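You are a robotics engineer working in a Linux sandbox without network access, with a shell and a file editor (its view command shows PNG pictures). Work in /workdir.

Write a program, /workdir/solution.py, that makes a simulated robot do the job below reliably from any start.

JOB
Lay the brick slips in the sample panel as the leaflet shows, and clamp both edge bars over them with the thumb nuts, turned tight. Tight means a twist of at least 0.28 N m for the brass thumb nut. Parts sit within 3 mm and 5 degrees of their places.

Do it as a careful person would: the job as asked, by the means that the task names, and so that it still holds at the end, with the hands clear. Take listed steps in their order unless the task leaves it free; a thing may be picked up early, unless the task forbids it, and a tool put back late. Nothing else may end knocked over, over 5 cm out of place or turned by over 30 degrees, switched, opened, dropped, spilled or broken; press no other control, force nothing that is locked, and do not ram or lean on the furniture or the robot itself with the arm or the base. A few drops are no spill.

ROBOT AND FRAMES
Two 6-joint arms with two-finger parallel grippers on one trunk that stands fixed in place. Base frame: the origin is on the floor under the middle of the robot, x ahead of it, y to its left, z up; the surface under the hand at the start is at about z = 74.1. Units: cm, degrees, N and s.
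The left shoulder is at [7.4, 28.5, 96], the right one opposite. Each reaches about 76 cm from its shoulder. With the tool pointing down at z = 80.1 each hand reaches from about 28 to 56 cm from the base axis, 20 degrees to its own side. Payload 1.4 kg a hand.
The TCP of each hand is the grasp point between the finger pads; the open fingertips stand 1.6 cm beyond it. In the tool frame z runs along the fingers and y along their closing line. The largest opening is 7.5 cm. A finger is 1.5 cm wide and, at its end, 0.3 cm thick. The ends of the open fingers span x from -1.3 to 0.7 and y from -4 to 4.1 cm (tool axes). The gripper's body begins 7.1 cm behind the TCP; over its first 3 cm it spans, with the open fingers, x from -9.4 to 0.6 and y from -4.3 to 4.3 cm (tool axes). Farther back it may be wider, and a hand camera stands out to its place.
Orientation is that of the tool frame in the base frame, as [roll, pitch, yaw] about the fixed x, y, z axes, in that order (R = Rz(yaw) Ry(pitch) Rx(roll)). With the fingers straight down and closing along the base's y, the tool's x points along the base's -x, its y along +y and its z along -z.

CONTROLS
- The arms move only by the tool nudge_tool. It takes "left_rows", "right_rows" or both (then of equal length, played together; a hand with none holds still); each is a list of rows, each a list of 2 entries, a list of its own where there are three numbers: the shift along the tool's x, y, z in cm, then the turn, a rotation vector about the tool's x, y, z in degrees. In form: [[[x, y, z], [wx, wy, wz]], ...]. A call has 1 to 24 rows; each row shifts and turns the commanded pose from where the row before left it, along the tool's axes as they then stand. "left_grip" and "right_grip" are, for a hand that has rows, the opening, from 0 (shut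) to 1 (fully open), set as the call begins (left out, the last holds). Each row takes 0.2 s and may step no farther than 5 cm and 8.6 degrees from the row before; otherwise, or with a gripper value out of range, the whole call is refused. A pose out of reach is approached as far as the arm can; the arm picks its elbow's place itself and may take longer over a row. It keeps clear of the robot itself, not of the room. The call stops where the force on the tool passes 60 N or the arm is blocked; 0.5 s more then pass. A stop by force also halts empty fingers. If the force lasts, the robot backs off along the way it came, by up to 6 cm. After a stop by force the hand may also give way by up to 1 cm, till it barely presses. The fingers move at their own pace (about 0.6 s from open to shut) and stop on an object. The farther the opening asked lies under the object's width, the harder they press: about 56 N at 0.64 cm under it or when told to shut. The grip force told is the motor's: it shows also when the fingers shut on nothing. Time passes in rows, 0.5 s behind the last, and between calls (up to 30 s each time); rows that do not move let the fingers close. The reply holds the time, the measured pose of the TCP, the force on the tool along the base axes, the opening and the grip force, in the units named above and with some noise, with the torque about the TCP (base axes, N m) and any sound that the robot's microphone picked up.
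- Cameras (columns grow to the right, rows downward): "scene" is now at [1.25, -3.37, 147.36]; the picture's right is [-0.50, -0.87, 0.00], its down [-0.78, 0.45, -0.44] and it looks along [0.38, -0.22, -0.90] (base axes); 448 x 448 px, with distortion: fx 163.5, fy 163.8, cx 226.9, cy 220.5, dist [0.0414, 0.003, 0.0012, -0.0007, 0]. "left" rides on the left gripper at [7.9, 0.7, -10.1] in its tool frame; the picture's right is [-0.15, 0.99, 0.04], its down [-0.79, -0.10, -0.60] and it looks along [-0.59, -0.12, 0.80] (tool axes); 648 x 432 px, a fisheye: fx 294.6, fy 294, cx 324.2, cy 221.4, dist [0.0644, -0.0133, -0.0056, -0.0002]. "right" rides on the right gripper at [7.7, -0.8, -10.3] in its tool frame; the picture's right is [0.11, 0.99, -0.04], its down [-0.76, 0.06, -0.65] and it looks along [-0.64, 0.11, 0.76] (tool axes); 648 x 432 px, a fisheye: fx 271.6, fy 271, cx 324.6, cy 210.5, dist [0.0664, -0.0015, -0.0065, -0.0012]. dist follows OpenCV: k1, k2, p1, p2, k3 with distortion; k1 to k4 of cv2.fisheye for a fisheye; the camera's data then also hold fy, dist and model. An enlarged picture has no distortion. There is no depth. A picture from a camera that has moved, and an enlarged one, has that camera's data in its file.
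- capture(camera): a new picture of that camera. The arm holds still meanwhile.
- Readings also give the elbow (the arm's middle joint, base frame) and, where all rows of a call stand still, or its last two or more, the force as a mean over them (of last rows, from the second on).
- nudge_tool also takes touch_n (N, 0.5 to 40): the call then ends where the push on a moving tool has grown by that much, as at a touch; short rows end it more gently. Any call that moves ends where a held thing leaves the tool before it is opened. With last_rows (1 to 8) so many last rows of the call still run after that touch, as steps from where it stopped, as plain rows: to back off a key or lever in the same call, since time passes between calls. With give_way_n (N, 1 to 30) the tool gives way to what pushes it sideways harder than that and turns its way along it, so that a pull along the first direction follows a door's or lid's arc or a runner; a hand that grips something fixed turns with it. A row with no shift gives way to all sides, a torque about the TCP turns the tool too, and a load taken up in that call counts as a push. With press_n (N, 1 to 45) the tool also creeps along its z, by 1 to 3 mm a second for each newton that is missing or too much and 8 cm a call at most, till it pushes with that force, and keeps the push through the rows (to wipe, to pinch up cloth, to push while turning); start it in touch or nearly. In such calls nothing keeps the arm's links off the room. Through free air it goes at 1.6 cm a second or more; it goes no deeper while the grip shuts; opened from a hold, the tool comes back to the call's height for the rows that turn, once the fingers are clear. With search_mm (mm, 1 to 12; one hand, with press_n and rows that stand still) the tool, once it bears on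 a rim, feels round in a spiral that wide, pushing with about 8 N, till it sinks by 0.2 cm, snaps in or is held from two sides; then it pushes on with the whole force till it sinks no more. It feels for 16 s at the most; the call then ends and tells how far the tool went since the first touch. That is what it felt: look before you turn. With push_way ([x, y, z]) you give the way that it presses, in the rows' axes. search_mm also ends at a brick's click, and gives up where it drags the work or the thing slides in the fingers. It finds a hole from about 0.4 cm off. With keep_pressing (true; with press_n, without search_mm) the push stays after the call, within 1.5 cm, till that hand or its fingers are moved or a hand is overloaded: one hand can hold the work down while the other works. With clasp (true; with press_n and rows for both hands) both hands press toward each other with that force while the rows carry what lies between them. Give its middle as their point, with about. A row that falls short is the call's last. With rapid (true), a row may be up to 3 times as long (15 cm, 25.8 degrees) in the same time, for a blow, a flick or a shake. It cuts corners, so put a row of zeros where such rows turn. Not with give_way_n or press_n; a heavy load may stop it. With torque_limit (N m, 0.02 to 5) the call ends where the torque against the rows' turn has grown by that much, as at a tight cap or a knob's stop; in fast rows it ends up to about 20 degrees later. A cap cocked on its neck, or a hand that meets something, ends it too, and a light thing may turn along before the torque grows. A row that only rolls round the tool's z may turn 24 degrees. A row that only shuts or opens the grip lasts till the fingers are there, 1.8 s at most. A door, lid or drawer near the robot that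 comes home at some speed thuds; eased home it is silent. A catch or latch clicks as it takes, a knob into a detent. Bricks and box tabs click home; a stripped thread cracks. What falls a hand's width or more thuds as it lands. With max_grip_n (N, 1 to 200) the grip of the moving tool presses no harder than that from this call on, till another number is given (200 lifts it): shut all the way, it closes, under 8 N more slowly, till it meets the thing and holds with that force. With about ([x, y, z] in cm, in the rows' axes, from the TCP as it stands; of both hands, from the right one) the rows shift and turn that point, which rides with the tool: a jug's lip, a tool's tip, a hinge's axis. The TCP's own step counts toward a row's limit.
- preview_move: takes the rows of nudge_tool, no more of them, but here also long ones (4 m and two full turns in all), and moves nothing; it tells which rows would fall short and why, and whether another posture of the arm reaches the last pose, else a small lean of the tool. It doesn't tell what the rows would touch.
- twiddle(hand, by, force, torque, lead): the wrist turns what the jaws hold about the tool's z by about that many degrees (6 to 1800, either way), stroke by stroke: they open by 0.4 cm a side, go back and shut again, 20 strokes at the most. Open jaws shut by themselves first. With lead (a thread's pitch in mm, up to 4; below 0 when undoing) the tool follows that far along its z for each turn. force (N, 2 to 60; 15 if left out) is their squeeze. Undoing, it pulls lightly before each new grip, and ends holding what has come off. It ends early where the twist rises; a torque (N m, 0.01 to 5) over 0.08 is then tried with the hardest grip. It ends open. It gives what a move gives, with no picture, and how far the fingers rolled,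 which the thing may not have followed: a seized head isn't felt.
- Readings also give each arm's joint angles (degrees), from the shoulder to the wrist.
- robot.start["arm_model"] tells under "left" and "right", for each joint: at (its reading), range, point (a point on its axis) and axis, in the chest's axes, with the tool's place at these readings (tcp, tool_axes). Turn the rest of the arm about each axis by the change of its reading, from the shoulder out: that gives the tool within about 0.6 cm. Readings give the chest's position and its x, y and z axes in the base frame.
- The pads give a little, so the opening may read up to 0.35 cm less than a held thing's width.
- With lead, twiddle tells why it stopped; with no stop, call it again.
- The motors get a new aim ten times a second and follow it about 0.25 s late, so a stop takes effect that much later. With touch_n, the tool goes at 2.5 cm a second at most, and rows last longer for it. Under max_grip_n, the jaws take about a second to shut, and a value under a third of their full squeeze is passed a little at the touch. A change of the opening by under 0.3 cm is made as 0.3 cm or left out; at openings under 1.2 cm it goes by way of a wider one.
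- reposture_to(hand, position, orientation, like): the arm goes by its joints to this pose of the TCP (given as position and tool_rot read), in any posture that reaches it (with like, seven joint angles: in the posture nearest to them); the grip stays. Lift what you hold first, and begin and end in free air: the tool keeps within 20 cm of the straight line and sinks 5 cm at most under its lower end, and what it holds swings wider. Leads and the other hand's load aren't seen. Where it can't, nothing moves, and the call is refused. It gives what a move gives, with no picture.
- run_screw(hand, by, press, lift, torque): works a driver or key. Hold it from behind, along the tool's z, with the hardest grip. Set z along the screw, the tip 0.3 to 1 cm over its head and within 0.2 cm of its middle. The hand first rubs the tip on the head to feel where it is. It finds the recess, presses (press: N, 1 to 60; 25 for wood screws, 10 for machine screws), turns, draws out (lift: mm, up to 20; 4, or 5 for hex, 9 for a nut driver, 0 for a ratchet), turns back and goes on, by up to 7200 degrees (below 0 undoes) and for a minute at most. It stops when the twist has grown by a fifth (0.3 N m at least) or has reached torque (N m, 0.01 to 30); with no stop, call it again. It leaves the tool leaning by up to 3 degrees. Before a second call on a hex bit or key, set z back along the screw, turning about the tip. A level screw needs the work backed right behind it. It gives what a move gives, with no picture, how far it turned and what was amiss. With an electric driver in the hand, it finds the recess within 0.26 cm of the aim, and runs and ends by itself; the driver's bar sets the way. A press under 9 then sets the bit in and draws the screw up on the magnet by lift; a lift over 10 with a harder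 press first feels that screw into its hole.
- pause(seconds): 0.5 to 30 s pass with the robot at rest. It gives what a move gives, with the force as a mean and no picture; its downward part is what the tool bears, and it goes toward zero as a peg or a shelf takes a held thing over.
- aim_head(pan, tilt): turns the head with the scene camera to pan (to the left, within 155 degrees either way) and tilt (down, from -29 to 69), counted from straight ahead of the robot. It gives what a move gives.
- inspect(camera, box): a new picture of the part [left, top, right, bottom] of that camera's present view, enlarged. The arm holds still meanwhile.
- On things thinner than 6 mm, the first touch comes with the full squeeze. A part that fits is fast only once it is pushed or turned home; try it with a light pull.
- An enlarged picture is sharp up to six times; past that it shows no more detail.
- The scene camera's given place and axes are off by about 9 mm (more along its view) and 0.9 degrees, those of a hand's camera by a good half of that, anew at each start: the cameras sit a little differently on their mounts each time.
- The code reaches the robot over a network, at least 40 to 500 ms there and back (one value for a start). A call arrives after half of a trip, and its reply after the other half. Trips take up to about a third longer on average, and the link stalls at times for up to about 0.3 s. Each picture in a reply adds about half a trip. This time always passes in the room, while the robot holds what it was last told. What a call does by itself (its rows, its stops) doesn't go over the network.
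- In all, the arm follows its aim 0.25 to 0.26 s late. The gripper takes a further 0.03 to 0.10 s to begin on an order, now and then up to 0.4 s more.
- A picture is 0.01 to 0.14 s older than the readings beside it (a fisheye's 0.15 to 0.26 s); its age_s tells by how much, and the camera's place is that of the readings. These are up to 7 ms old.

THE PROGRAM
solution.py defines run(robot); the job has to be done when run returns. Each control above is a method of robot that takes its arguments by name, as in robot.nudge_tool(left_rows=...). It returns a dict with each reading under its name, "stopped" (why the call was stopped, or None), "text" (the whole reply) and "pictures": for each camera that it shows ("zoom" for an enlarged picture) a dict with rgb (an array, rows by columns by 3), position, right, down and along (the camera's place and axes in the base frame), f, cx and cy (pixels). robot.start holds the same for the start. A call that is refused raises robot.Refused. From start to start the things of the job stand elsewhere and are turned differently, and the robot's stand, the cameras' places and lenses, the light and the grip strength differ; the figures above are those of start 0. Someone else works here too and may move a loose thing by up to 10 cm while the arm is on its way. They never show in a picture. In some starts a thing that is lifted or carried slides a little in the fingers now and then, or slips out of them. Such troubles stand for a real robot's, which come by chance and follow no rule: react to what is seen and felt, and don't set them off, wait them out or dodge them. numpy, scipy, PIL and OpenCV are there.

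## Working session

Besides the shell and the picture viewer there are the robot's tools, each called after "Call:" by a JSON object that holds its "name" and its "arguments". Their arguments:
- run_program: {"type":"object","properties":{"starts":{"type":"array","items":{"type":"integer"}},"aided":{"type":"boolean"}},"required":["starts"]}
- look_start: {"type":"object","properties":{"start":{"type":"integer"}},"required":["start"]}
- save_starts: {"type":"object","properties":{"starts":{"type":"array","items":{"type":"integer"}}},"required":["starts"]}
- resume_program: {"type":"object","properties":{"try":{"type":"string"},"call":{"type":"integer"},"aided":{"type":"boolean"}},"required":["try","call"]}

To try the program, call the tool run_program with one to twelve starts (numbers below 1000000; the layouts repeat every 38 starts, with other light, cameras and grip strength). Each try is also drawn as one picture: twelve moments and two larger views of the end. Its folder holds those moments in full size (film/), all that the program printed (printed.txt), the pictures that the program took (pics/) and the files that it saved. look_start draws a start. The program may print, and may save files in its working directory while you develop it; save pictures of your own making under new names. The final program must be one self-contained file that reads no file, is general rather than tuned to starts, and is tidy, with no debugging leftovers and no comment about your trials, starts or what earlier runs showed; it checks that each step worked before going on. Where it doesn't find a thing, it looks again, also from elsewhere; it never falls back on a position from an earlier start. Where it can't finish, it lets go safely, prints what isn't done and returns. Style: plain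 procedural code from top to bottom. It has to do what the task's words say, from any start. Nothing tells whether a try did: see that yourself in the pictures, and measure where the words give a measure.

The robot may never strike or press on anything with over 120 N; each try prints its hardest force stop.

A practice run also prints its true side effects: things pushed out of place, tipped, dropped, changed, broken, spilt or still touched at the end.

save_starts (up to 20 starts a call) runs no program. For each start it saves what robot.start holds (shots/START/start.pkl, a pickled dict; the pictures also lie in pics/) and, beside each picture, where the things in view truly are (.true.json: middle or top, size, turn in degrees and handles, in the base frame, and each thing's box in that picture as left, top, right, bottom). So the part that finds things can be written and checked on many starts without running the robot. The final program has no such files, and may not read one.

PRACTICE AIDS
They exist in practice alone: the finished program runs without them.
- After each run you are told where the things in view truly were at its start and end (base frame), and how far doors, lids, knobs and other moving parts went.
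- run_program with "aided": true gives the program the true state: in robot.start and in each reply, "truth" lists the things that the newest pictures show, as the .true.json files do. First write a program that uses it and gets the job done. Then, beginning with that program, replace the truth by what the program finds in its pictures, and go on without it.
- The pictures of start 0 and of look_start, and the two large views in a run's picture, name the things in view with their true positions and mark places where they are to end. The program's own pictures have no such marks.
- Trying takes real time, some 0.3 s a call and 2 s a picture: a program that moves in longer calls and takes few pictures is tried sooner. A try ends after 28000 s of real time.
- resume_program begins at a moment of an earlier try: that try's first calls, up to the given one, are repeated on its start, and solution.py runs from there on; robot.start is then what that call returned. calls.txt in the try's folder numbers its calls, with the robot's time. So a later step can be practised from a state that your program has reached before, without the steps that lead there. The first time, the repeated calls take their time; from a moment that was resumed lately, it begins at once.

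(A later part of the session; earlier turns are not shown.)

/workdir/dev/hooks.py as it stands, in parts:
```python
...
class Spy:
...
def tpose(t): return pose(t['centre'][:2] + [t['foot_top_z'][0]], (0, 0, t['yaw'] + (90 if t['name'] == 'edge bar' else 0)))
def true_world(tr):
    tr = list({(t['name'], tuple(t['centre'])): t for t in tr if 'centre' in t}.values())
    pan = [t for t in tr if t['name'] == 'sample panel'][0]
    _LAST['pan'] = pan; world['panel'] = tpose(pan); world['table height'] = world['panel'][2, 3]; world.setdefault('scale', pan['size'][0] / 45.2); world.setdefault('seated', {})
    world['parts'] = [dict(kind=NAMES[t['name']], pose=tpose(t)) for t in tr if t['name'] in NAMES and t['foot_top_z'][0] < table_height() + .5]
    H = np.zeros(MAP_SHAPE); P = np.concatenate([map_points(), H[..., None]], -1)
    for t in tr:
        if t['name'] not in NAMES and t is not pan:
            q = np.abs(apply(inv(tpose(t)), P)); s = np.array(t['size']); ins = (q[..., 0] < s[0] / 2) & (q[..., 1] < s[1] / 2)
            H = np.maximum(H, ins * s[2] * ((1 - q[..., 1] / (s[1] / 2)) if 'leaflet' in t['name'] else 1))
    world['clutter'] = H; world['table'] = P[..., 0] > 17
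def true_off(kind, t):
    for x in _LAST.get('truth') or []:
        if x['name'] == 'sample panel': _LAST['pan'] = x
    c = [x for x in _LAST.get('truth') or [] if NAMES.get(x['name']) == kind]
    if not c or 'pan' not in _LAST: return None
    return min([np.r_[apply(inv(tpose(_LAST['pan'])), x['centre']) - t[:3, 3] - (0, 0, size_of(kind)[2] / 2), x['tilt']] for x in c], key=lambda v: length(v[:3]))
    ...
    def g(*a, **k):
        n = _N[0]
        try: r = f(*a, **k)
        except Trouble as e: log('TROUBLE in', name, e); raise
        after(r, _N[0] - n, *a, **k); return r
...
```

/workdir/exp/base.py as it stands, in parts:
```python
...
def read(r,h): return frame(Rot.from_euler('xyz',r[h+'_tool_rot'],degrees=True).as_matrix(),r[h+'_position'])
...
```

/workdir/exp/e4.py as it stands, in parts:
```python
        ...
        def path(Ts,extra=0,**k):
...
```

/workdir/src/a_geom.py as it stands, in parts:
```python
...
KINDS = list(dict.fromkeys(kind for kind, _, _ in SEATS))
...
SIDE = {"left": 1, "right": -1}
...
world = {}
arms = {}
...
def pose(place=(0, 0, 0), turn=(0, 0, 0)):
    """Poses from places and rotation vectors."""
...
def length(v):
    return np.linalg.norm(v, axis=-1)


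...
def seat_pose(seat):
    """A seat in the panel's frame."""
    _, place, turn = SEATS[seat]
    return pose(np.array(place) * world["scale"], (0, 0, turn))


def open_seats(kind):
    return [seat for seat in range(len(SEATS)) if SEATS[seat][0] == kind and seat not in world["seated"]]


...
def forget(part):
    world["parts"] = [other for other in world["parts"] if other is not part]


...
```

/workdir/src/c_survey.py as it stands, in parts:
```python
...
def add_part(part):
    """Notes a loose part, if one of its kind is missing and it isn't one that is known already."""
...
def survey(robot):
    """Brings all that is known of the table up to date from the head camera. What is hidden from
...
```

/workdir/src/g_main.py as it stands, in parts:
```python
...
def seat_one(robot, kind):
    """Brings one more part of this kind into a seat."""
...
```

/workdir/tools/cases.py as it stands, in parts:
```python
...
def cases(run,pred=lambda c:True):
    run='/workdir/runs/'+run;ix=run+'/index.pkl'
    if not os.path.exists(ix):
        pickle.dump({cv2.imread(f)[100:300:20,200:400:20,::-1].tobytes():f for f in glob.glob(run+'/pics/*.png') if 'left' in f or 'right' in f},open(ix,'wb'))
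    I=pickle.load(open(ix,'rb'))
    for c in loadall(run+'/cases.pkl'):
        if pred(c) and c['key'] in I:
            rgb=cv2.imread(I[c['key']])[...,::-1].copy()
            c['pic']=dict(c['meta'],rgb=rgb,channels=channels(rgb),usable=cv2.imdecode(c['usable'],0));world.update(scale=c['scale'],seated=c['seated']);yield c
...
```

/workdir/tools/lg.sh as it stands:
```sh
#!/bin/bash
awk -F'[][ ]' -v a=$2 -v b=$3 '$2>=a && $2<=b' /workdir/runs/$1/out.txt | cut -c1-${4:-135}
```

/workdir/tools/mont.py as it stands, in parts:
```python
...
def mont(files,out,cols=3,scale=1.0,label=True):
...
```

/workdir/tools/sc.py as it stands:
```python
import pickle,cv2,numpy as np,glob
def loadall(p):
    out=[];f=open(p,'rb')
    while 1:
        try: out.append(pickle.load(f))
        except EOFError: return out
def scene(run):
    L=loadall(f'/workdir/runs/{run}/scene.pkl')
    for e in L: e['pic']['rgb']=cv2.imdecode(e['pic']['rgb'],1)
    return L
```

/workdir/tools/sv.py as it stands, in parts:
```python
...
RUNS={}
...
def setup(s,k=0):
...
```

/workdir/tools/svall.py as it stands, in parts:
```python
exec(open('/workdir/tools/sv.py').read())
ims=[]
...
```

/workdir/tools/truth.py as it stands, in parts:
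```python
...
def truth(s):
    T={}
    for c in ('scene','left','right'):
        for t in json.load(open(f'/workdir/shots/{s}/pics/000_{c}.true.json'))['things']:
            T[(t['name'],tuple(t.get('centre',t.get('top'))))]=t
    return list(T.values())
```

```bash
cd /workdir; cat > tools/simplan.py <<'EOF'
exec(open('/workdir/tools/sv.py').read())
_h=open('/workdir/dev/hooks.py').read();_LAST={};exec(_h[_h.index('def true_world'):_h.index('def true_off')])
O=[];C=[0]
_bp=best_plan
def best_plan(p,parts):
    r=_bp(p,parts);C[0]=r[0]
    if p is plan_room: O.append('ROOM')
    return r
def park_all(*a,**k): pass
def pick_up(r,h,part,grip): forget(part);arms[h]['load']=part
def set_down(r,h,t): world['parts'].append(dict(kind=arms[h]['load']['kind'],pose=t));O.append('s%.0f,'%C[0])
def seat_load(r,h,seat,t=None): world['seated'][seat]=seat_pose(seat);O.append('%s%.0f,'%(h[0].upper(),C[0]))
screw_on=seat_load
def slide(r,h,part,press,shift): part['pose']=pose(shift)@part['pose'];O.append('d%.0f/%.0f,'%(length(shift),C[0]))
for s in map(int,sys.argv[1:]):
    O.clear();t=time.time()
    if s in RUNS:
        tp=setup(s);survey(None)
        for k,T in tp: add_part(dict(kind=k,pose=T))
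    else: world.clear();true_world(truth(s))
    world.update(failures=0,chance=np.random.default_rng(0))
    for h in SIDE: arms[h]=dict(errors=np.array([0,0,0,1.25,0,0,.1,.2,1.1,.7+(.8*(s in RUNS)),.1,-.45-.8*(s in RUNS),0,-.6,0,0,0,0,0]),mount=pose((8.1,0,-10.5)))
    for kind in KINDS:
        O.append(' '+kind[0].upper()+':')
        try:
            for _ in open_seats(kind): seat_one(None,kind)
        except Trouble as e: O.append('STUCK '+str(e));break
    print(s,''.join(O),'%.0fs'%(time.time()-t),flush=True)
EOF
export OMP_NUM_THREADS=1; (python3 tools/simplan.py 13 $(seq 0 12) 14 15 16 17 18 > /tmp/p1.txt 2>&1 &) ; timeout 560 python3 tools/simplan.py 33 $(seq 19 32) 34 35 36 37; cat /tmp/p1.txt
```

```text
33  Y:R-1,L1, R:R-0,L2, H:R-2,L4,d3/2,R-1,d12/12,d8/6,d11/3,s14,R7, E:R-3,L4, T:s6,R-3,d12/4,s7,L-1, 8s
19  Y:R-1,L1, R:R0,R2, H:L-2,R3,L4,d8/3,R-1, E:R-3,R4, T:s5,R-3,s7,L-3, 6s
20  Y:R-1,L-1, R:R1,d2/1,R1, H:R-0,L1,R7,d11/3,L-1, E:d11/2,R-2,d3/5,L1, T:R-3,R4, 9s
21  Y:R-1,L-1, R:L0,R1, H:R-2,R-1,L3,d8/2,L-1, E:R-3,L-3, T:R-3,s6,L-3, 2s
22  Y:R-1,L0, R:R0,R5, H:L-2,R-2,L2,R6, E:R-3,L-3, T:s5,L-3,s8,R-3, 7s
23  Y:R-2,R2, R:L2,R2, H:R-2,L1,L3,d11/3,R-1, E:d5/4,L-2,d12/7,d3/3,R0, T:R-3,R4, 7s
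24  Y:R-1,R2, R:R-0,s7,R0, H:R-1,L6,R8,d12/5,R6, E:R-3,R7, T:R-3,s12,R3, 8s
25  Y:R-1,L1, R:R0,R1, H:L-2,R-1,L7,d12/4,R-1, E:R-3,R5, T:R-1,s8,L-3, 7s
26  Y:L-1,L8, R:R0,R1, H:L-1,R-1,L5,R5, E:R-3,L-3, T:s7,R-3,d12/5,s6,L-3, 3s
27  Y:R-1,L-1, R:R0,R0, H:L-2,L-1,R2,R2, E:d12/3,R-1,d12/6,L-2, T:R-3,L-1, 6s
28  Y:R-1,d5/1,L0, R:R-0,R1, H:L-2,R1,R6,d11/3,R4, E:R-3,d12/7,d12/4,d3/2,R4, T:R-2,s6,L-3, 8s
29  Y:R-1,L-0, R:R0,R8, H:L-1,R6,d8/2,L2,d12/5,d5/2,R-2, E:R-3,L-2, T:s7,R-3,s8,L-3, 9s
30  Y:L-1,d2/6,R1, R:R0,R0, H:L-2,R-2,R3,d12/5,d5/2,R4, E:L-1,d8/2,s4,R-2, T:R-3,R6, 5s
31  Y:R-1,L-1, R:R0,s9,R3, H:L-2,R-2,L-0,d12/3,R-2, E:R-3,L2, T:R-2,s6,L-3, 3s
32  Y:R-1,L2, R:R0,L7, H:R-2,R-2,L-1,L3, E:d12/5,R-0,d12/9,d11/6,d8/2,L-3, T:s4,R-3,s11,L-3, 8s
34  Y:R-1,L-1, R:R-0,L1, H:L-2,R-2,L0,R1, E:d5/5,d5/3,R-2,d11/6,R4, T:L-3,s4,R-3, 8s
35  Y:R-1,L0, R:R0,L3, H:L-2,R1,d8/2,L4,d12/5,R1, E:R-3,R5, T:s6,R-3,s7,L-3, 5s
36  Y:R-1,L2, R:R0,R0, H:L-2,R4,L5,R7, E:R-3,R5, T:L-1,s7,R-3, 4s
37  Y:R-1,L-1, R:R-0,R0, H:L-2,R0,R2,d11/4,L-0, E:R5,d11/4,R5, T:R-3,R4, 6s
13  Y:R-2,ROOMs13,d12/5,d8/2,R2, R:L1,s8,R1, H:L-2,L-2,R-2,R0, E:R-3,d12/9,d11/6,d5/2,L-3, T:L-3,s4,R-3, 7s
0  Y:R-1,R2, R:R0,s7,R0, H:R1,L2,d8/2,R-2,d12/5,R5, E:R-3,R6, T:R-2,R5, 3s
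1  Y:R-2,L-1, R:R1,R2, H:L-2,L1,d11/3,R-2,d11/5,R1, E:R-3,L-3, T:s7,R-3,s9,L-3, 4s
2  Y:R-1,L1, R:R0,s8,R1, H:R6,L8,d12/6,L3,d11/7,R2, E:R-3,L4, T:R-2,s6,L-2, 8s
3  Y:R-1,L-1, R:R-0,L1, H:L-2,R-0,R7,R11, E:R-2,d12/6,d8/3,R6, T:R-3,L-3, 7s
4  Y:R-1,R2, R:R0,R0, H:L-2,R1,R2,R7, E:R-1,d12/6,d2/2,L3, T:R-2,R6, 3s
5  Y:R-1,L-1, R:R-0,L2, H:L-2,R-2,R0,d12/6,L6, E:d3/2,L-2,d12/5,R4, T:R-3,s6,L-3, 4s
6  Y:R-1,L2, R:R-0,d11/4,R0, H:L-1,R2,d12/6,d8/2,R-2,d12/7,R10, E:R-2,s15,L-2, T:R0,s8,L-1, 7s
7  Y:R-1,L-1, R:R0,s7,R1, H:L-2,L3,d12/4,R-0,d11/6,d11/3,R-2, E:R-3,R5, T:R-3,s7,L-3, 8s
8  Y:R-1,R2, R:R1,R6, H:L-1,L1,R6,d12/6,R3, E:R-3,L-2, T:s6,L-3,s7,R-3, 7s
9  Y:R-1,L0, R:R0,R1, H:L-2,R-2,R0,L2, E:d3/4,R-0,d12/9,d12/5,d8/2,L-3, T:R-3,s5,L-3, 7s
10  Y:R-1,L1, R:R-0,L3, H:R-2,L1,L7,d11/2,R-2, E:R-1,R13, T:R-3,s7,L-2, 8s
11  Y:R-1,L-1, R:R0,R4, H:L-2,R4,d12/5,R2,d12/7,d11/4,L2, E:R-3,L-3, T:s6,L-3,s6,R-3, 9s
12  Y:R-1,R2, R:R0,s14,R7, H:L-2,R3,R7,L7, E:R-3,R4, T:s6,R-3,d12/5,s9,L1, 8s
14  Y:R-1,L-1, R:R-0,L3, H:R-2,L-2,L-2,R-0, E:R-3,L-2, T:L-3,R-2, 4s
15  Y:R-1,L0, R:R-0,R0, H:L-1,L-0,R3,d12/8,d12/4,R0, E:R-3,L-2, T:R2,s6,L-3, 6s
16  Y:L-1,s8,R1, R:R0,R2, H:L-2,R-2,L-2,d8/2,R-2, E:d12/5,d5/2,R-2,d12/8,d8/5,d5/1,L-3, T:R-3,s5,L-3, 8s
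17  Y:R-1,d3/6,d5/7,L2, R:R-0,L3, H:L-2,L-1,R0,R4, E:R-1,d12/8,s16,L-3, T:s6,L-3,s6,R-3, 7s
```

Call:
{"name": "run_program", "arguments": {"starts": [2,7,9,13,17,26,33,34], "aided": true}}

```text
start 2: the program ran to its end; ended at 1313 s after 606 calls; force stops 0; side effects: none; picture: runs/036_start2/film.png
truly, at the start (base frame, cm): sample panel middle [45.0, -18.7, 75.3], turned -89.0 degrees; yellow brick slip middle [40.2, 14.2, 73.9], turned 173.0 degrees; yellow brick slip middle [36.8, -59.9, 73.9], turned 164.0 degrees; red brick slip middle [36.8, -47.9, 73.9], turned -29.0 degrees; red brick slip middle [45.6, 27.0, 73.9], turned -24.0 degrees; brown half slip middle [72.3, 5.1, 73.9], turned -22.0 degrees; brown half slip middle [64.4, 19.4, 73.9], turned -70.0 degrees; brown half slip middle [71.0, -46.7, 73.9], turned 23.0 degrees; brown half slip middle [59.1, -58.7, 73.9], turned -75.0 degrees; edge bar middle [28.7, -2.4, 73.7], turned -6.0 degrees; edge bar middle [29.2, -26.2, 73.7], turned 1.0 degrees; brass thumb nut middle [56.1, 7.8, 73.9], turned -63.0 degrees; brass thumb nut middle [54.1, -48.7, 73.9], turned 7.0 degrees; fence nut middle [52.4, 43.5, 73.9], turned -125.0 degrees; cross screwdriver middle [44.0, 60.8, 74.8], turned 102.0 degrees; handle knob middle [58.4, 43.0, 75.6], turned -119.0 degrees
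truly, at the end (base frame, cm): sample panel middle [44.9, -18.7, 75.3], turned -89.0 degrees; yellow brick slip middle [44.9, -8.9, 75.0], turned 91.0 degrees; yellow brick slip middle [45.1, -28.4, 75.0], turned -89.0 degrees; red brick slip middle [38.6, -18.8, 75.1], turned 91.0 degrees; red brick slip middle [51.3, -18.5, 75.1], turned 91.0 degrees; brown half slip middle [51.1, -4.0, 75.0], turned -89.0 degrees; brown half slip middle [38.3, -4.2, 75.0], turned -89.0 degrees; brown half slip middle [38.8, -33.4, 75.0], turned -89.0 degrees; brown half slip middle [51.6, -33.3, 75.0], turned -89.0 degrees; edge bar middle [45.3, -39.0, 76.2], turned -89.0 degrees; edge bar middle [44.7, 1.5, 76.2], turned 91.0 degrees; brass thumb nut middle [44.6, 1.5, 77.4], turned -26.0 degrees; brass thumb nut middle [45.3, -38.9, 77.4], turned 106.0 degrees
The panel is laid and both thumb nuts are tight.

start 7: the program ran to its end; ended at 1328 s after 869 calls; force stops 0; side effects: none; picture: runs/036_start7/film.png
truly, at the start (base frame, cm): sample panel middle [43.5, -17.2, 76.9], turned -91.0 degrees; yellow brick slip middle [34.7, 12.3, 75.3], turned 177.0 degrees; yellow brick slip middle [36.7, -48.0, 75.3], turned -6.0 degrees; red brick slip middle [39.4, 21.4, 75.3], turned -174.0 degrees; red brick slip middle [34.2, -57.3, 75.3], turned -5.0 degrees; brown half slip middle [59.6, 12.8, 75.3], turned -80.0 degrees; brown half slip middle [55.1, 30.5, 75.3], turned 1.0 degrees; brown half slip middle [58.3, -37.6, 75.3], turned -96.0 degrees; brown half slip middle [66.0, -51.1, 75.3], turned -109.0 degrees; edge bar middle [28.5, -7.2, 75.1], turned 1.0 degrees; edge bar middle [27.9, -30.4, 75.1], turned 1.0 degrees; brass thumb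 nut middle [57.6, -28.0, 75.3], turned 177.0 degrees; brass thumb nut middle [58.8, -0.4, 75.3], turned 112.0 degrees; fence nut middle [48.1, 44.9, 75.3], turned -71.0 degrees
truly, at the end (base frame, cm): sample panel middle [43.6, -17.2, 76.9], turned -90.0 degrees; yellow brick slip middle [43.7, -6.3, 76.6], turned 90.0 degrees; yellow brick slip middle [43.6, -28.0, 76.6], turned 89.0 degrees; red brick slip middle [50.7, -17.3, 76.6], turned -91.0 degrees; red brick slip middle [36.5, -17.1, 76.6], turned 90.0 degrees; brown half slip middle [50.8, -1.0, 76.6], turned -91.0 degrees; brown half slip middle [36.6, -0.8, 76.6], turned -90.0 degrees; brown half slip middle [50.5, -33.6, 76.6], turned -91.0 degrees; brown half slip middle [36.3, -33.4, 76.6], turned 89.0 degrees; edge bar middle [43.4, -39.8, 77.9], turned -91.0 degrees; edge bar middle [43.8, 5.3, 77.9], turned 89.0 degrees; brass thumb nut middle [43.4, -39.8, 79.3], turned -103.0 degrees; brass thumb nut middle [43.8, 5.4, 79.3], turned -93.0 degrees; cross screwdriver middle [32.6, 55.2, 76.1], turned 43.0 degrees
A step failed: the edge bar does not go into its place.
The panel is laid and both thumb nuts are tight.

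start 9: the program ran to its end; ended at 1424 s after 678 calls; force stops 0; side effects: none; picture: runs/036_start9/film.png
truly, at the start (base frame, cm): sample panel middle [33.7, -26.0, 75.8], turned -95.0 degrees; yellow brick slip middle [26.9, 21.5, 74.3], turned -103.0 degrees; yellow brick slip middle [34.5, 4.3, 74.3], turned 168.0 degrees; red brick slip middle [24.3, -74.2, 74.3], turned 99.0 degrees; red brick slip middle [26.1, -56.7, 74.3], turned -12.0 degrees; brown half slip middle [52.8, 17.8, 74.3], turned 90.0 degrees; brown half slip middle [36.6, 15.5, 74.3], turned 100.0 degrees; brown half slip middle [50.3, -47.7, 74.3], turned -75.0 degrees; brown half slip middle [46.7, -64.8, 74.3], turned 120.0 degrees; edge bar middle [18.5, -14.1, 74.0], turned -5.0 degrees; edge bar middle [16.9, -38.9, 74.0], turned -4.0 degrees; brass thumb nut middle [56.4, -6.1, 74.3], turned -13.0 degrees; brass thumb nut middle [51.0, -30.5, 74.3], turned -32.0 degrees; leaflet middle [68.6, -30.5, 86.0], turned -98.0 degrees; fence nut middle [42.3, 34.7, 74.2], turned -85.0 degrees
truly, at the end (base frame, cm): sample panel middle [33.7, -26.0, 75.8], turned -95.0 degrees; yellow brick slip middle [34.7, -15.1, 75.6], turned -95.0 degrees; yellow brick slip middle [32.8, -36.8, 75.6], turned 85.0 degrees; red brick slip middle [26.6, -25.3, 75.6], turned -95.0 degrees; red brick slip middle [40.9, -26.7, 75.6], turned 85.0 degrees; brown half slip middle [42.2, -10.2, 75.6], turned 85.0 degrees; brown half slip middle [27.9, -8.9, 75.6], turned 85.0 degrees; brown half slip middle [39.4, -43.0, 75.6], turned -95.0 degrees; brown half slip middle [25.1, -41.8, 75.6], turned 85.0 degrees; edge bar middle [31.7, -48.6, 76.9], turned -95.0 degrees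; edge bar middle [16.9, -38.9, 74.0], turned -4.0 degrees; brass thumb nut middle [56.4, -6.1, 74.3], turned -13.0 degrees; brass thumb nut middle [51.0, -30.5, 74.3], turned -32.0 degrees; cross screwdriver middle [34.7, 51.8, 75.0], turned 93.0 degrees
A step failed: the yellow slip does not go into its place.
A step failed: no loose edge bar is in sight.
A step failed: the arm did not arrive.
A step failed: the arm did not arrive.
A step failed: the arm did not arrive.
A step failed: the arm did not arrive.
A step failed: the arm did not arrive.
Giving up: the step failed 6 times.
Not done: 1 x edge bar, 2 x thumb nut

start 13: the program ran to its end; ended at 1244 s after 657 calls; force stops 0; side effects: none; picture: runs/036_start13/film.png
truly, at the start (base frame, cm): sample panel middle [37.0, -15.6, 76.0], turned -89.0 degrees; yellow brick slip middle [30.4, -57.3, 74.5], turned -167.0 degrees; yellow brick slip middle [22.0, -29.7, 74.5], turned -89.0 degrees; red brick slip middle [33.2, 15.2, 74.5], turned -178.0 degrees; red brick slip middle [30.9, 23.3, 74.5], turned 179.0 degrees; brown half slip middle [33.6, 33.8, 74.5], turned -66.0 degrees; brown half slip middle [51.4, 30.1, 74.5], turned 95.0 degrees; brown half slip middle [60.7, -40.9, 74.5], turned 7.0 degrees; brown half slip middle [48.5, -56.7, 74.5], turned 157.0 degrees; edge bar middle [21.8, -5.0, 74.2], turned 1.0 degrees; edge bar middle [31.9, -45.1, 74.2], turned 88.0 degrees; brass thumb nut middle [50.0, 11.8, 74.5], turned 2.0 degrees; brass thumb nut middle [57.3, -48.1, 74.5], turned -123.0 degrees
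truly, at the end (base frame, cm): sample panel middle [37.0, -15.6, 76.0], turned -89.0 degrees; yellow brick slip middle [37.1, -26.0, 75.7], turned -89.0 degrees; yellow brick slip middle [36.8, -5.1, 75.7], turned 91.0 degrees; red brick slip middle [30.0, -15.7, 75.7], turned 91.0 degrees; red brick slip middle [43.8, -15.5, 75.7], turned -89.0 degrees; brown half slip middle [29.8, 0.0, 75.7], turned -89.0 degrees; brown half slip middle [43.5, 0.3, 75.7], turned 91.0 degrees; brown half slip middle [44.2, -31.1, 75.7], turned -89.0 degrees; brown half slip middle [30.4, -31.5, 75.7], turned 91.0 degrees; edge bar middle [36.5, 6.3, 77.0], turned 91.0 degrees; edge bar middle [37.5, -37.4, 77.0], turned 91.0 degrees; brass thumb nut middle [36.5, 6.3, 78.3], turned 40.0 degrees; brass thumb nut middle [37.4, -37.4, 78.3], turned -24.0 degrees; cross screwdriver middle [23.0, 63.2, 75.3], turned 57.0 degrees; fence nut middle [37.6, 52.9, 74.4], turned -135.0 degrees; fence nut middle [38.7, 45.7, 74.4], turned -84.0 degrees
The panel is laid and both thumb nuts are tight.

start 17: the program ran to its end; ended at 1228 s after 684 calls; force stops 0; side effects: none; picture: runs/036_start17/film.png
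truly, at the start (base frame, cm): sample panel middle [38.8, -12.5, 76.1], turned -84.0 degrees; yellow brick slip middle [19.5, 22.6, 74.6], turned 92.0 degrees; yellow brick slip middle [32.8, -44.6, 74.6], turned 3.0 degrees; red brick slip middle [32.7, 26.3, 74.6], turned 105.0 degrees; red brick slip middle [37.8, -54.5, 74.6], turned 9.0 degrees; brown half slip middle [57.2, 19.0, 74.6], turned 96.0 degrees; brown half slip middle [48.2, 30.9, 74.6], turned 152.0 degrees; brown half slip middle [59.4, -39.7, 74.6], turned 108.0 degrees; brown half slip middle [63.9, -52.6, 74.6], turned 173.0 degrees; edge bar middle [20.4, -6.0, 74.3], turned 8.0 degrees; edge bar middle [24.8, -28.5, 74.3], turned 3.0 degrees; brass thumb nut middle [54.2, -0.6, 74.6], turned 93.0 degrees; brass thumb nut middle [62.1, -28.8, 74.6], turned 109.0 degrees; leaflet middle [73.9, -11.0, 87.3], turned -86.0 degrees; fence nut middle [35.3, 49.5, 74.5], turned -94.0 degrees
truly, at the end (base frame, cm): sample panel middle [38.8, -12.5, 76.1], turned -84.0 degrees; yellow brick slip middle [37.6, -2.0, 75.8], turned 96.0 degrees; yellow brick slip middle [40.0, -23.1, 75.8], turned 96.0 degrees; red brick slip middle [45.7, -11.7, 75.8], turned 96.0 degrees; red brick slip middle [31.9, -13.3, 75.8], turned 96.0 degrees; brown half slip middle [30.1, 2.7, 75.8], turned -84.0 degrees; brown half slip middle [44.0, 4.1, 75.8], turned 96.0 degrees; brown half slip middle [33.4, -29.1, 75.8], turned -84.0 degrees; brown half slip middle [47.3, -27.7, 75.8], turned 96.0 degrees; edge bar middle [36.5, 9.5, 77.1], turned 96.0 degrees; edge bar middle [41.1, -34.4, 77.1], turned 96.0 degrees; brass thumb nut middle [36.5, 9.5, 78.4], turned -128.0 degrees; brass thumb nut middle [41.1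, -34.5, 78.4], turned -155.0 degrees; cross screwdriver middle [21.9, 58.8, 75.5], turned 124.0 degrees; fence nut middle [35.4, 55.3, 74.5], turned -84.0 degrees; fence nut middle [35.3, 49.5, 74.5], turned -94.0 degrees
A step failed: the arm did not arrive.
A step failed: the fingers do not get round the thumb nut.
The panel is laid and both thumb nuts are tight.

start 26: the program ran to its end; ended at 961 s after 511 calls; force stops 0; side effects: none; picture: runs/036_start26/film.png
truly, at the start (base frame, cm): sample panel middle [45.9, -4.8, 76.8], turned -96.0 degrees; yellow brick slip middle [40.5, 44.6, 75.3], turned -121.0 degrees; yellow brick slip middle [47.5, 25.2, 75.3], turned 1.0 degrees; red brick slip middle [35.6, -33.4, 75.3], turned -5.0 degrees; red brick slip middle [40.3, -50.5, 75.3], turned -94.0 degrees; brown half slip middle [67.0, 23.6, 75.3], turned -165.0 degrees; brown half slip middle [56.1, 40.6, 75.3], turned -54.0 degrees; brown half slip middle [68.2, -37.7, 75.3], turned -166.0 degrees; brown half slip middle [55.1, -45.8, 75.3], turned 0.0 degrees; edge bar middle [32.1, 13.4, 75.0], turned 0.0 degrees; edge bar middle [29.1, -16.2, 75.0], turned -6.0 degrees; brass thumb nut middle [61.2, -7.1, 75.3], turned 90.0 degrees; brass thumb nut middle [74.2, -42.5, 75.3], turned -53.0 degrees
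truly, at the end (base frame, cm): sample panel middle [45.9, -4.8, 76.8], turned -96.0 degrees; yellow brick slip middle [46.9, 5.8, 76.5], turned 85.0 degrees; yellow brick slip middle [44.9, -15.4, 76.5], turned -96.0 degrees; red brick slip middle [52.9, -5.4, 76.5], turned 84.0 degrees; red brick slip middle [38.9, -4.1, 76.5], turned 84.0 degrees; brown half slip middle [54.4, 10.5, 76.5], turned 85.0 degrees; brown half slip middle [40.5, 11.8, 76.5], turned 84.0 degrees; brown half slip middle [37.4, -20.0, 76.5], turned -95.0 degrees; brown half slip middle [51.3, -21.4, 76.5], turned 85.0 degrees; edge bar middle [48.1, 17.2, 77.8], turned 84.0 degrees; edge bar middle [43.7, -26.8, 77.8], turned -95.0 degrees; brass thumb nut middle [43.7, -26.8, 79.1], turned -39.0 degrees; brass thumb nut middle [73.3, -42.7, 75.9], turned -106.0 degrees
A step failed: the thumb nut is not where it was.
A step failed: the thumb nut is not where it was.
A step failed: the thumb nut is not where it was.
A step failed: the thumb nut is not where it was.
A step failed: the thumb nut is not where it was.
A step failed: the thumb nut is not where it was.
Giving up: the step failed 6 times.
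Not done: 1 x thumb nut

start 33: the program ran to its end; ended at 1442 s after 723 calls; force stops 0; side effects: none; picture: runs/036_start33/film.png
truly, at the start (base frame, cm): sample panel middle [46.7, -13.2, 75.2], turned -103.0 degrees; yellow brick slip middle [45.9, 30.9, 73.8], turned 91.0 degrees; yellow brick slip middle [35.9, -41.9, 73.8], turned -3.0 degrees; red brick slip middle [42.5, 14.7, 73.8], turned -6.0 degrees; red brick slip middle [33.1, -56.6, 73.8], turned 13.0 degrees; brown half slip middle [64.4, 15.2, 73.8], turned -63.0 degrees; brown half slip middle [63.7, -4.3, 73.8], turned 80.0 degrees; brown half slip middle [61.3, -31.1, 73.8], turned -86.0 degrees; brown half slip middle [49.5, -52.3, 73.8], turned 40.0 degrees; edge bar middle [30.3, -2.4, 73.6], turned -9.0 degrees; edge bar middle [29.7, -25.7, 73.6], turned -14.0 degrees; brass thumb nut middle [61.1, -16.2, 73.8], turned -80.0 degrees
truly, at the end (base frame, cm): sample panel middle [46.7, -13.2, 75.2], turned -103.0 degrees; yellow brick slip middle [48.9, -3.5, 75.0], turned -103.0 degrees; yellow brick slip middle [44.5, -22.9, 75.0], turned 77.0 degrees; red brick slip middle [53.1, -14.6, 75.0], turned 78.0 degrees; red brick slip middle [40.4, -11.8, 75.0], turned 77.0 degrees; brown half slip middle [43.5, 2.6, 75.0], turned -102.0 degrees; brown half slip middle [56.3, -0.2, 75.0], turned 77.0 degrees; brown half slip middle [37.1, -26.3, 75.0], turned -103.0 degrees; brown half slip middle [49.8, -29.1, 75.0], turned 77.0 degrees; edge bar middle [42.2, -33.3, 76.2], turned -103.0 degrees; edge bar middle [51.2, 6.8, 76.2], turned 78.0 degrees; brass thumb nut middle [42.2, -33.3, 77.4], turned -129.0 degrees; brass thumb nut middle [68.5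, -51.4, 74.4], turned 29.0 degrees; cross screwdriver middle [41.5, 55.2, 74.6], turned 12.0 degrees
A step failed: the thumb nut is not where it was.
A step failed: the thumb nut is not where it was.
A step failed: no loose thumb nut is in sight.
A step failed: no loose thumb nut is in sight.
A step failed: no loose thumb nut is in sight.
A step failed: no loose thumb nut is in sight.
Giving up: the step failed 6 times.
Not done: 1 x thumb nut

start 34: the program ran to its end; ended at 1316 s after 909 calls; force stops 0; side effects: none; picture: runs/036_start34/film.png
truly, at the start (base frame, cm): sample panel middle [35.8, -16.9, 76.9], turned -101.0 degrees; yellow brick slip middle [35.2, 26.8, 75.5], turned 71.0 degrees; yellow brick slip middle [30.9, -46.0, 75.5], turned 14.0 degrees; red brick slip middle [37.6, 9.9, 75.5], turned -7.0 degrees; red brick slip middle [30.8, -65.6, 75.5], turned 64.0 degrees; brown half slip middle [55.2, 8.4, 75.5], turned -28.0 degrees; brown half slip middle [47.9, 17.6, 75.5], turned 74.0 degrees; brown half slip middle [58.3, -48.2, 75.5], turned -23.0 degrees; brown half slip middle [47.2, -57.2, 75.5], turned -125.0 degrees; edge bar middle [21.4, -5.3, 75.3], turned 1.0 degrees; edge bar middle [18.0, -34.7, 75.3], turned -7.0 degrees; brass thumb nut middle [50.6, 29.3, 75.5], turned 168.0 degrees; brass thumb nut middle [51.9, -33.9, 75.5], turned -70.0 degrees; leaflet middle [69.4, -17.7, 88.6], turned -102.0 degrees
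truly, at the end (base frame, cm): sample panel middle [35.8, -16.9, 76.9], turned -101.0 degrees; yellow brick slip middle [37.6, -7.6, 76.6], turned -101.0 degrees; yellow brick slip middle [34.1, -26.1, 76.6], turned 80.0 degrees; red brick slip middle [29.8, -15.8, 76.6], turned -101.0 degrees; red brick slip middle [41.8, -18.1, 76.6], turned -101.0 degrees; brown half slip middle [44.5, -3.9, 77.0], turned -101.0 degrees; brown half slip middle [32.3, -1.9, 76.6], turned -101.0 degrees; brown half slip middle [27.2, -29.6, 76.6], turned -101.0 degrees; brown half slip middle [39.4, -31.9, 76.6], turned 79.0 degrees; edge bar middle [41.7, 9.3, 75.3], turned 90.0 degrees; edge bar middle [18.0, -34.7, 75.3], turned -7.0 degrees; brass thumb nut middle [50.6, 29.3, 75.5], turned 168.0 degrees; brass thumb nut middle [51.9, -33.9, 75.5], turned -70.0 degrees; cross screwdriver middle [31.7, 51.9, 76.5], turned 26.0 degrees
A step failed: the edge bar does not go into its place.
A step failed: the edge bar does not go into its place.
A step failed: the edge bar does not go into its place.
A step failed: the edge bar does not go into its place.
A step failed: the edge bar does not go into its place.
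A step failed: the edge bar does not go into its place.
Giving up: the step failed 6 times.
Not done: 2 x edge bar, 2 x thumb nut
```

```bash
cd /workdir; for s in 9 34; do echo == $s; grep -E "TROUBLE|SEARCH|GAUGED|CALIB|STOP|PERCHED|SLID|SEATED" runs/036_start$s/out.txt | grep -v "in seat_one" | cut -c1-150 | awk '/SEARCH/{n++; if(n>5) next} {print}' | head -34; done; grep -h GAUGED runs/036_*/out.txt
```

```text
== 9
[31 t70] CALIBRATED left 1.054 play 0.10 [ 0.   0.2  1.  -1.5 -0.2  0.8 -0.1  0.4  0.4  0.  -0.7 -1.  -0.1 -1.2 -0.2 -0.  -0.7  0.   0. ]
[51 t110] CALIBRATED right 1.054 play 0.20 [-0.7 -0.8  1.  -4.  -0.6 -4.7  0.6  0.6  0.5 -0.8  0.2  0.5 -0.3 -0.5 -0.2 -0.   0.1  0.1  0.4]
[62 t139] CALIBRATED left 1.074 play 0.07 [ 0.1 -0.2  0.6 -1.2 -0.   0.9  0.3  0.3  0.   0.5 -0.9 -1.9 -0.1 -1.1 -0.   0.  -0.6  0.   0.1]
[62 t139] CALIBRATED right 1.074 play 0.17 [-0.6 -0.   0.  -3.5 -0.7 -4.6  0.2  0.3  0.7 -0.7 -0.4 -0.7 -0.3 -0.4 -0.  -0.  -0.   0.2  0.4]
[62 t139] GAUGED 1.074 72.74598132358292
[69 t155] SEARCH [ 19.   -38.88  72.75] 3 [('h', [46.9, -65.7]), ('y', [35.2, 3.3]), ('h', [37.3, 14.4]), ('y', [27.7, 20.3]), ('h', [53.4, 16.4]), ('
[72 t164] SEARCH [ 19.   -14.88  72.75] 3 [('h', [46.9, -65.7]), ('y', [35.2, 3.3]), ('h', [37.3, 14.4]), ('y', [27.7, 20.3]), ('h', [53.4, 16.4]), ('
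[75 t173] SEARCH [ 19.   -64.88  72.75] 3 [('h', [46.9, -65.7]), ('y', [35.2, 3.3]), ('h', [37.3, 14.4]), ('y', [27.7, 20.3]), ('h', [53.4, 16.4]), ('
[79 t188] SEARCH [19.   11.12 72.75] 4 [('h', [46.9, -65.7]), ('y', [35.2, 3.3]), ('h', [37.3, 14.4]), ('y', [27.7, 20.3]), ('h', [53.4, 16.4]), ('r',
[83 t203] SEARCH [ 40.   -64.88  72.75] 4 [('h', [46.9, -65.7]), ('y', [35.2, 3.3]), ('h', [37.3, 14.4]), ('y', [27.7, 20.3]), ('h', [53.4, 16.4]), ('
[127 t312] SEATED right 1 12 [-0.06  0.01 -0.01 -0.    0.02 -0.03] true [-0.11  0.04  0.11  0.  ]
[181 t372] TROUBLE in seat_load the yellow slip does not go into its place
[257 t555] SEATED left 0 15 [-0.04  0.04  0.01  0.01 -0.14  0.17] true [0.01 0.05 0.11 0.  ]
[328 t733] SEATED right 3 16 [-0.01  0.03  0.    0.    0.02 -0.28] true [0.07 0.04 0.11 0.  ]
[366 t775] SEATED right 2 29 [-0.08  0.04 -0.01  0.01 -0.   -0.08] true [-0.08  0.06  0.11  0.  ]
[432 t937] SEATED left 4 12 [-0.07 -0.08  0.    0.   -0.03  0.19] true [-0.1  -0.07  0.11  0.  ]
[461 t978] SEATED right 7 16 [-0.16 -0.06  0.01 -0.   -0.11  0.35] true [ 0.01 -0.03  0.11  0.  ]
[484 t1005] SEATED right 6 15 [-0.04 -0.    0.01 -0.   -0.02 -0.18] true [0.06 0.   0.11 0.  ]
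[522 t1054] SEATED left 5 27 [-0.08 -0.11 -0.01  0.01 -0.06  0.03] true [-0.05 -0.1   0.11  0.  ]
[578 t1223] SLID right edge bar 10 [ 1.25 11.93  0.  ] [20.77 -1.46]
[587 t1236] SLID right edge bar 9 [0.52 4.97 0.  ] [21.41  4.46]
[601 t1271] SLID left edge bar 11 [2.5  4.33 0.  ] [23.5   9.18]
[633 t1323] SEATED right 9 19 [-0.13 -0.01  0.02  0.08  0.   -0.12] true [-0.07 -0.02  0.07  0.  ]
[663 t1409] TROUBLE in travel the arm did not arrive
[663 t1409] TROUBLE in slide the arm did not arrive
[666 t1412] TROUBLE in travel the arm did not arrive
[669 t1415] TROUBLE in travel the arm did not arrive
[672 t1418] TROUBLE in travel the arm did not arrive
[675 t1421] TROUBLE in travel the arm did not arrive
[678 t1424] TROUBLE in travel the arm did not arrive
== 34
[33 t82] CALIBRATED left 0.966 play 0.04 [-0.3 -0.5 -0.4 -1.4  0.4  1.6  0.5  0.1 -0.2 -0.3 -0.6  0.1  0.7 -0.4  0.3  0.2  0.1 -0.7  0.5]
[53 t126] CALIBRATED right 0.966 play 0.12 [ 0.3  2.6 -2.3  1.9  1.2  4.1 -0.4 -0.3  1.6  0.4 -1.8 -0.5 -0.1 -0.7  0.5  0.1 -0.2  0.1  0.3]
[66 t159] CALIBRATED left 0.921 play 0.13 [-0.  -0.3  0.6 -1.4  0.1  1.9  0.2  0.3  0.4 -1.2 -0.3  2.   0.4 -1.  -0.   0.  -0.1 -0.7  0.4]
[66 t159] CALIBRATED right 0.921 play 0.16 [ 0.3  0.1  0.3  0.9  1.3  4.1  0.3  0.2  1.  -0.2 -0.3  2.2  0.  -0.9 -0.   0.  -0.   0.   0.3]
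[66 t159] GAUGED 0.921 77.50341704353339
[73 t179] SEARCH [ 19.  -29.2  77.5] 3 [('r', [36.4, 9.3]), ('y', [30.1, -46.2]), ('y', [34.0, 26.0]), ('e', [20.7, -5.6]), ('h', [46.4, -57.2]), ('h'
[95 t213] SEATED right 1 11 [-0.05  0.02 -0.01  0.    0.    0.05] true [-0.04  0.09  0.2   0.  ]
[152 t288] SEATED left 0 46 [-0.04  0.04  0.01  0.01 -0.12 -0.09] true [-0.08 -0.01  0.1   0.  ]
[184 t339] SEATED right 3 18 [ 0.03 -0.1  -0.   -0.   -0.07  0.01] true [ 0.03 -0.05  0.1   0.  ]
[211 t386] SEATED left 2 16 [ 0.    0.01  0.   -0.01  0.07 -0.04] true [0.07 0.07 0.1  0.  ]
[253 t452] SEATED left 4 26 [ 0.03 -0.06 -0.02  0.01  0.04  0.04] true [ 0.04 -0.13  0.1   0.  ]
[276 t496] SEATED right 7 12 [-0.03  0.1   0.01 -0.    0.03 -0.09] true [-0.05  0.22  0.1   0.  ]
[301 t540] PERCHED [ 0.28  0.13  0.34  0.02 -4.95 -0.53] true [-0.35 -0.01  0.5   4.  ]
[309 t553] SEATED left 5 19 [ 0.11  0.14 -0.01  0.    0.09 -0.34] true [-0.43 -0.13  0.5   4.  ]
[337 t600] SEATED right 6 16 [-0.01  0.08  0.    0.    0.01  0.05] true [0.02 0.15 0.1  0.  ]
[423 t705] TROUBLE in seat_load the edge bar does not go into its place
[523 t826] TROUBLE in seat_load the edge bar does not go into its place
[601 t929] TROUBLE in seat_load the edge bar does not go into its place
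[690 t1040] TROUBLE in seat_load the edge bar does not go into its place
[796 t1170] TROUBLE in seat_load the edge bar does not go into its place
[899 t1294] TROUBLE in seat_load the edge bar does not go into its place
[64 t156] GAUGED 1.032 73.46486844476316
[64 t152] GAUGED 1.039 74.53054170181024
[62 t164] GAUGED 0.954 74.29323543606175
[64 t152] GAUGED 1.049 75.21367838359149
[62 t138] GAUGED 0.972 72.36397576515871
[66 t159] GAUGED 0.921 77.50341704353339
[63 t144] GAUGED 1.063 73.9100952397117
[62 t139] GAUGED 1.074 72.74598132358292
```

```bash
cd /workdir; tools/lg.sh 036_start34 286 309 150; cat tools/fits.py | head -20
```

```text
[286 t520]   move [-0.01  0.08 -0.17 -0.09  0.37  0.48] lead [ 0.1  -0.35 -0.14] [-1.0, -0.7, 1.4]
[287 t522]   move [-0.01  0.06  0.12  0.29  0.05 -0.34] lead [ 0.09 -0.31 -0.02] [4.4, -2.3, 0.9]
[287 t522]   settle True 1 [-0.01  0.06  0.12  0.29  0.05 -0.34]
[289 t525]   move [ 0.4  -0.19  1.   -0.58 -1.4   0.04] lead [ 0.43 -0.52  0.98] [-1.4, 0.6, -3.9]
[290 t525]    fit#261 fit_part 0.38 [-0.    0.    0.    0.    0.02  0.01]
[290 t525]    fit#262 fit_part 0.75 [-0.06  0.06 -0.02  0.13  0.28  0.2 ]
[290 t525] PICKED left half slip 12 vs plan [ 0.03  0.06  0.27 -0.11 -0.   -0.34] open 5.18 5.25
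[291 t530]   travel left 1 [43.91 -3.56 84.32] [ 40.  59.  49.  63.  73. -61.]
[292 t530]    fit#263 fit_part 0.75 [-0.    0.    0.   -0.   -0.09  0.  ]
[292 t530]    fit#264 fit_part 0.76 [ 0.01  0.01  0.02 -0.22 -0.15 -0.03]
[292 t530]    fit#265 fit_panel 0.66 [-0.    0.02 -0.02  0.07 -0.06 -0.16]
[293 t532]   move [-0.05  0.14  0.06 -0.09  0.43  0.32] lead [-0.17  0.    0.06] [-0.5, -0.6, 0.5]
[294 t532]    fit#266 fit_part 0.59 [ 0.    0.    0.   -0.    0.17 -0.01]
[294 t532]    fit#267 fit_part 0.72 [ 0.07  0.01  0.07 -0.07 -0.07 -0.14]
[294 t532]    fit#268 fit_panel 0.67 [-0.07  0.07  0.03  0.01 -0.03  0.06]
[294 t532]   lined 2 [ 0.12  0.   -0.02  0.46  0.27 -0.52] true [-0.03 -0.05  0.2   1.  ]
[295 t534]   move [-0.03 -0.18  0.39 -0.03 -0.29 -0.02] lead [-0.19 -0.17  0.46] [7.8, -5.5, 0.2]
[296 t535]   move [-0.01 -0.21  0.09 -0.15 -0.36 -0.15] lead [-0.05 -0.21  0.55] [-2.6, 2.0, -1.2]
[297 t536]   move [-0.09 -0.13 -0.22 -0.09 -0.09 -0.15] lead [-0.13 -0.33  0.33] [3.1, -2.0, 0.0]
[298 t536]    fit#269 fit_part 0.50 [ 0.   -0.   -0.    0.   -0.38 -0.  ]
[298 t536]    fit#270 fit_part 0.54 [ 0.01 -0.02  0.08  0.02  0.84  0.02]
[298 t536]    fit#271 fit_part 0.56 [ 0.02 -0.04  0.09 -0.21  0.8   0.32]
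[298 t536]    fit#272 fit_panel 0.62 [ 0.04  0.03  0.07 -0.07  0.08  0.08]
[300 t540]   move [ 0.21 -0.07  0.47 -0.12 -0.07  0.09] lead [-0.09 -0.37  0.43] [-4.7, 4.2, -2.2]
[301 t540]    fit#273 fit_panel 0.67 [ 0.05 -0.12 -0.08  0.03 -0.15 -0.22]
[301 t540]    fit#274 fit_part 0.46 [-0.15 -0.15 -0.01 -0.   -0.08 -0.48]
[301 t540]    fit#275 fit_part 0.50 [-0.07 -0.09  0.02  0.    0.02 -0.44]
[301 t540]    fit#276 fit_part 0.53 [ 0.14 -0.13 -0.01  0.   -0.05 -0.53]
[301 t540]    fit#277 fit_part 0.40 [ 0.1  -0.37  0.01 -0.01 -0.01  0.18]
[301 t540]    fit#278 fit_part 0.36 [ 0.08  0.08 -0.   -0.    0.01 -0.34]
[301 t540] PERCHED [ 0.28  0.13  0.34  0.02 -4.95 -0.53] true [-0.35 -0.01  0.5   4.  ]
[303 t544]   move [-0.15  0.3  -0.34  0.21  0.58  0.13] lead [-0.39  0.07 -0.26] [10.0, -8.4, -0.3]
[304 t546]   move [-0.06 -0.   -0.33  0.22  0.13 -0.06] lead [-0.44  0.09 -0.58] [0.5, -0.3, 2.8]
[308 t553]   move [ 0.35 -0.3   1.03 -0.85 -1.11 -0.03] lead [-0.11 -0.28  0.41] [-6.2, 4.3, -2.2]
[309 t553]    fit#279 fit_panel 0.68 [-0.07  0.03  0.05 -0.01  0.32  0.12]
[309 t553]    fit#280 fit_part 0.46 [-0.12 -0.14 -0.01 -0.   -0.09 -0.34]
[309 t553]    fit#281 fit_part 0.46 [ 0.03  0.03 -0.   -0.    0.03 -0.16]
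[309 t553]    fit#282 fit_part 0.48 [ 0.17  0.03 -0.01  0.01 -0.04  0.04]
[309 t553]    fit#283 fit_part 0.38 [ 0.17 -0.25 -0.01 -0.01 -0.01  0.1 ]
[309 t553]    fit#284 fit_part 0.29 [ 0.09  0.11 -0.   -0.    0.01 -0.3 ]
[309 t553] SEATED left 5 19 [ 0.11  0.14 -0.01  0.    0.09 -0.34] true [-0.43 -0.13  0.5   4.  ]
[309 t553] ADVANCE half slip
import sys,pickle,cv2
sys.path.insert(0,'/workdir/tools');from mont import mont
def loadall(f):
    L=[];f=open(f,'rb')
    try:
        while 1:L.append(pickle.load(f))
    except EOFError: return L
if __name__=='__main__':
    L=loadall(sys.argv[1]+'/fits.pkl');ids=[int(a) for a in sys.argv[2:]]
    mont([cv2.imdecode(L[i],1) for i in ids],'/tmp/a.png',2 if len(ids)<=4 else 3,1 if len(ids)<=4 else .75)
```

```bash
cd /workdir; cat tools/cases.py | head -30; cat > tools/fz.py <<'EOF'
import sys,cv2,numpy as np
sys.path.insert(0,'/workdir/tools');from mont import mont;from fits import loadall
# zoomed crops round the overlay: fz.py run half ids...
L=loadall('/workdir/runs/'+sys.argv[1]+'/fits.pkl');h=int(sys.argv[2]);ims=[]
for i in map(int,sys.argv[3:]):
    im=cv2.imdecode(L[i],1);g=np.argwhere((im[...,1].astype(int)-im[...,0]>70)&(im[...,1].astype(int)-im[...,2]>70))
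    c=np.clip((g.min(0)+g.max(0))//2 if len(g) else [216,324],h,np.array(im.shape[:2])-h)
    z=cv2.resize(im[c[0]-h:c[0]+h,c[1]-h:c[1]+h],(400,400),interpolation=cv2.INTER_CUBIC);cv2.putText(z,str(i),(3,15),0,.6,(0,255,255),2);ims.append(z)
mont(ims,'/tmp/a.png',min(3,len(ims)))
EOF
python3 tools/fz.py 036_start34 135 267 269 271 274 276 282
```

```text
import sys,glob,cv2,pickle,os;sys.path.insert(0,'/workdir/tools');from fits import loadall;from mont import mont
exec(''.join(open(f).read() for f in sorted(glob.glob('/workdir/src/[a-g]_*.py'))))
np.set_printoptions(suppress=True, precision=2, linewidth=170)
def cases(run,pred=lambda c:True):
    run='/workdir/runs/'+run;ix=run+'/index.pkl'
    if not os.path.exists(ix):
        pickle.dump({cv2.imread(f)[100:300:20,200:400:20,::-1].tobytes():f for f in glob.glob(run+'/pics/*.png') if 'left' in f or 'right' in f},open(ix,'wb'))
    I=pickle.load(open(ix,'rb'))
    for c in loadall(run+'/cases.pkl'):
        if pred(c) and c['key'] in I:
            rgb=cv2.imread(I[c['key']])[...,::-1].copy()
            c['pic']=dict(c['meta'],rgb=rgb,channels=channels(rgb),usable=cv2.imdecode(c['usable'],0));world.update(scale=c['scale'],seated=c['seated']);yield c
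def overlay(picture,T,model,text='',z=1):
    im=picture['rgb'][...,::-1].copy();im[picture['usable']==0]//=2;im=cv2.resize(im,None,fx=z,fy=z,interpolation=cv2.INTER_CUBIC)
    E=model(apply(inv(T),picture['camera'][:3,3]))
    for p in (project(picture,apply(T,E[:,:3]))+.5)*z-.5:
        if np.abs(p).max()<4000: cv2.circle(im,(int(p[0]*16),int(p[1]*16)),14,(0,220,0),-1,cv2.LINE_AA,4)
    return im
```

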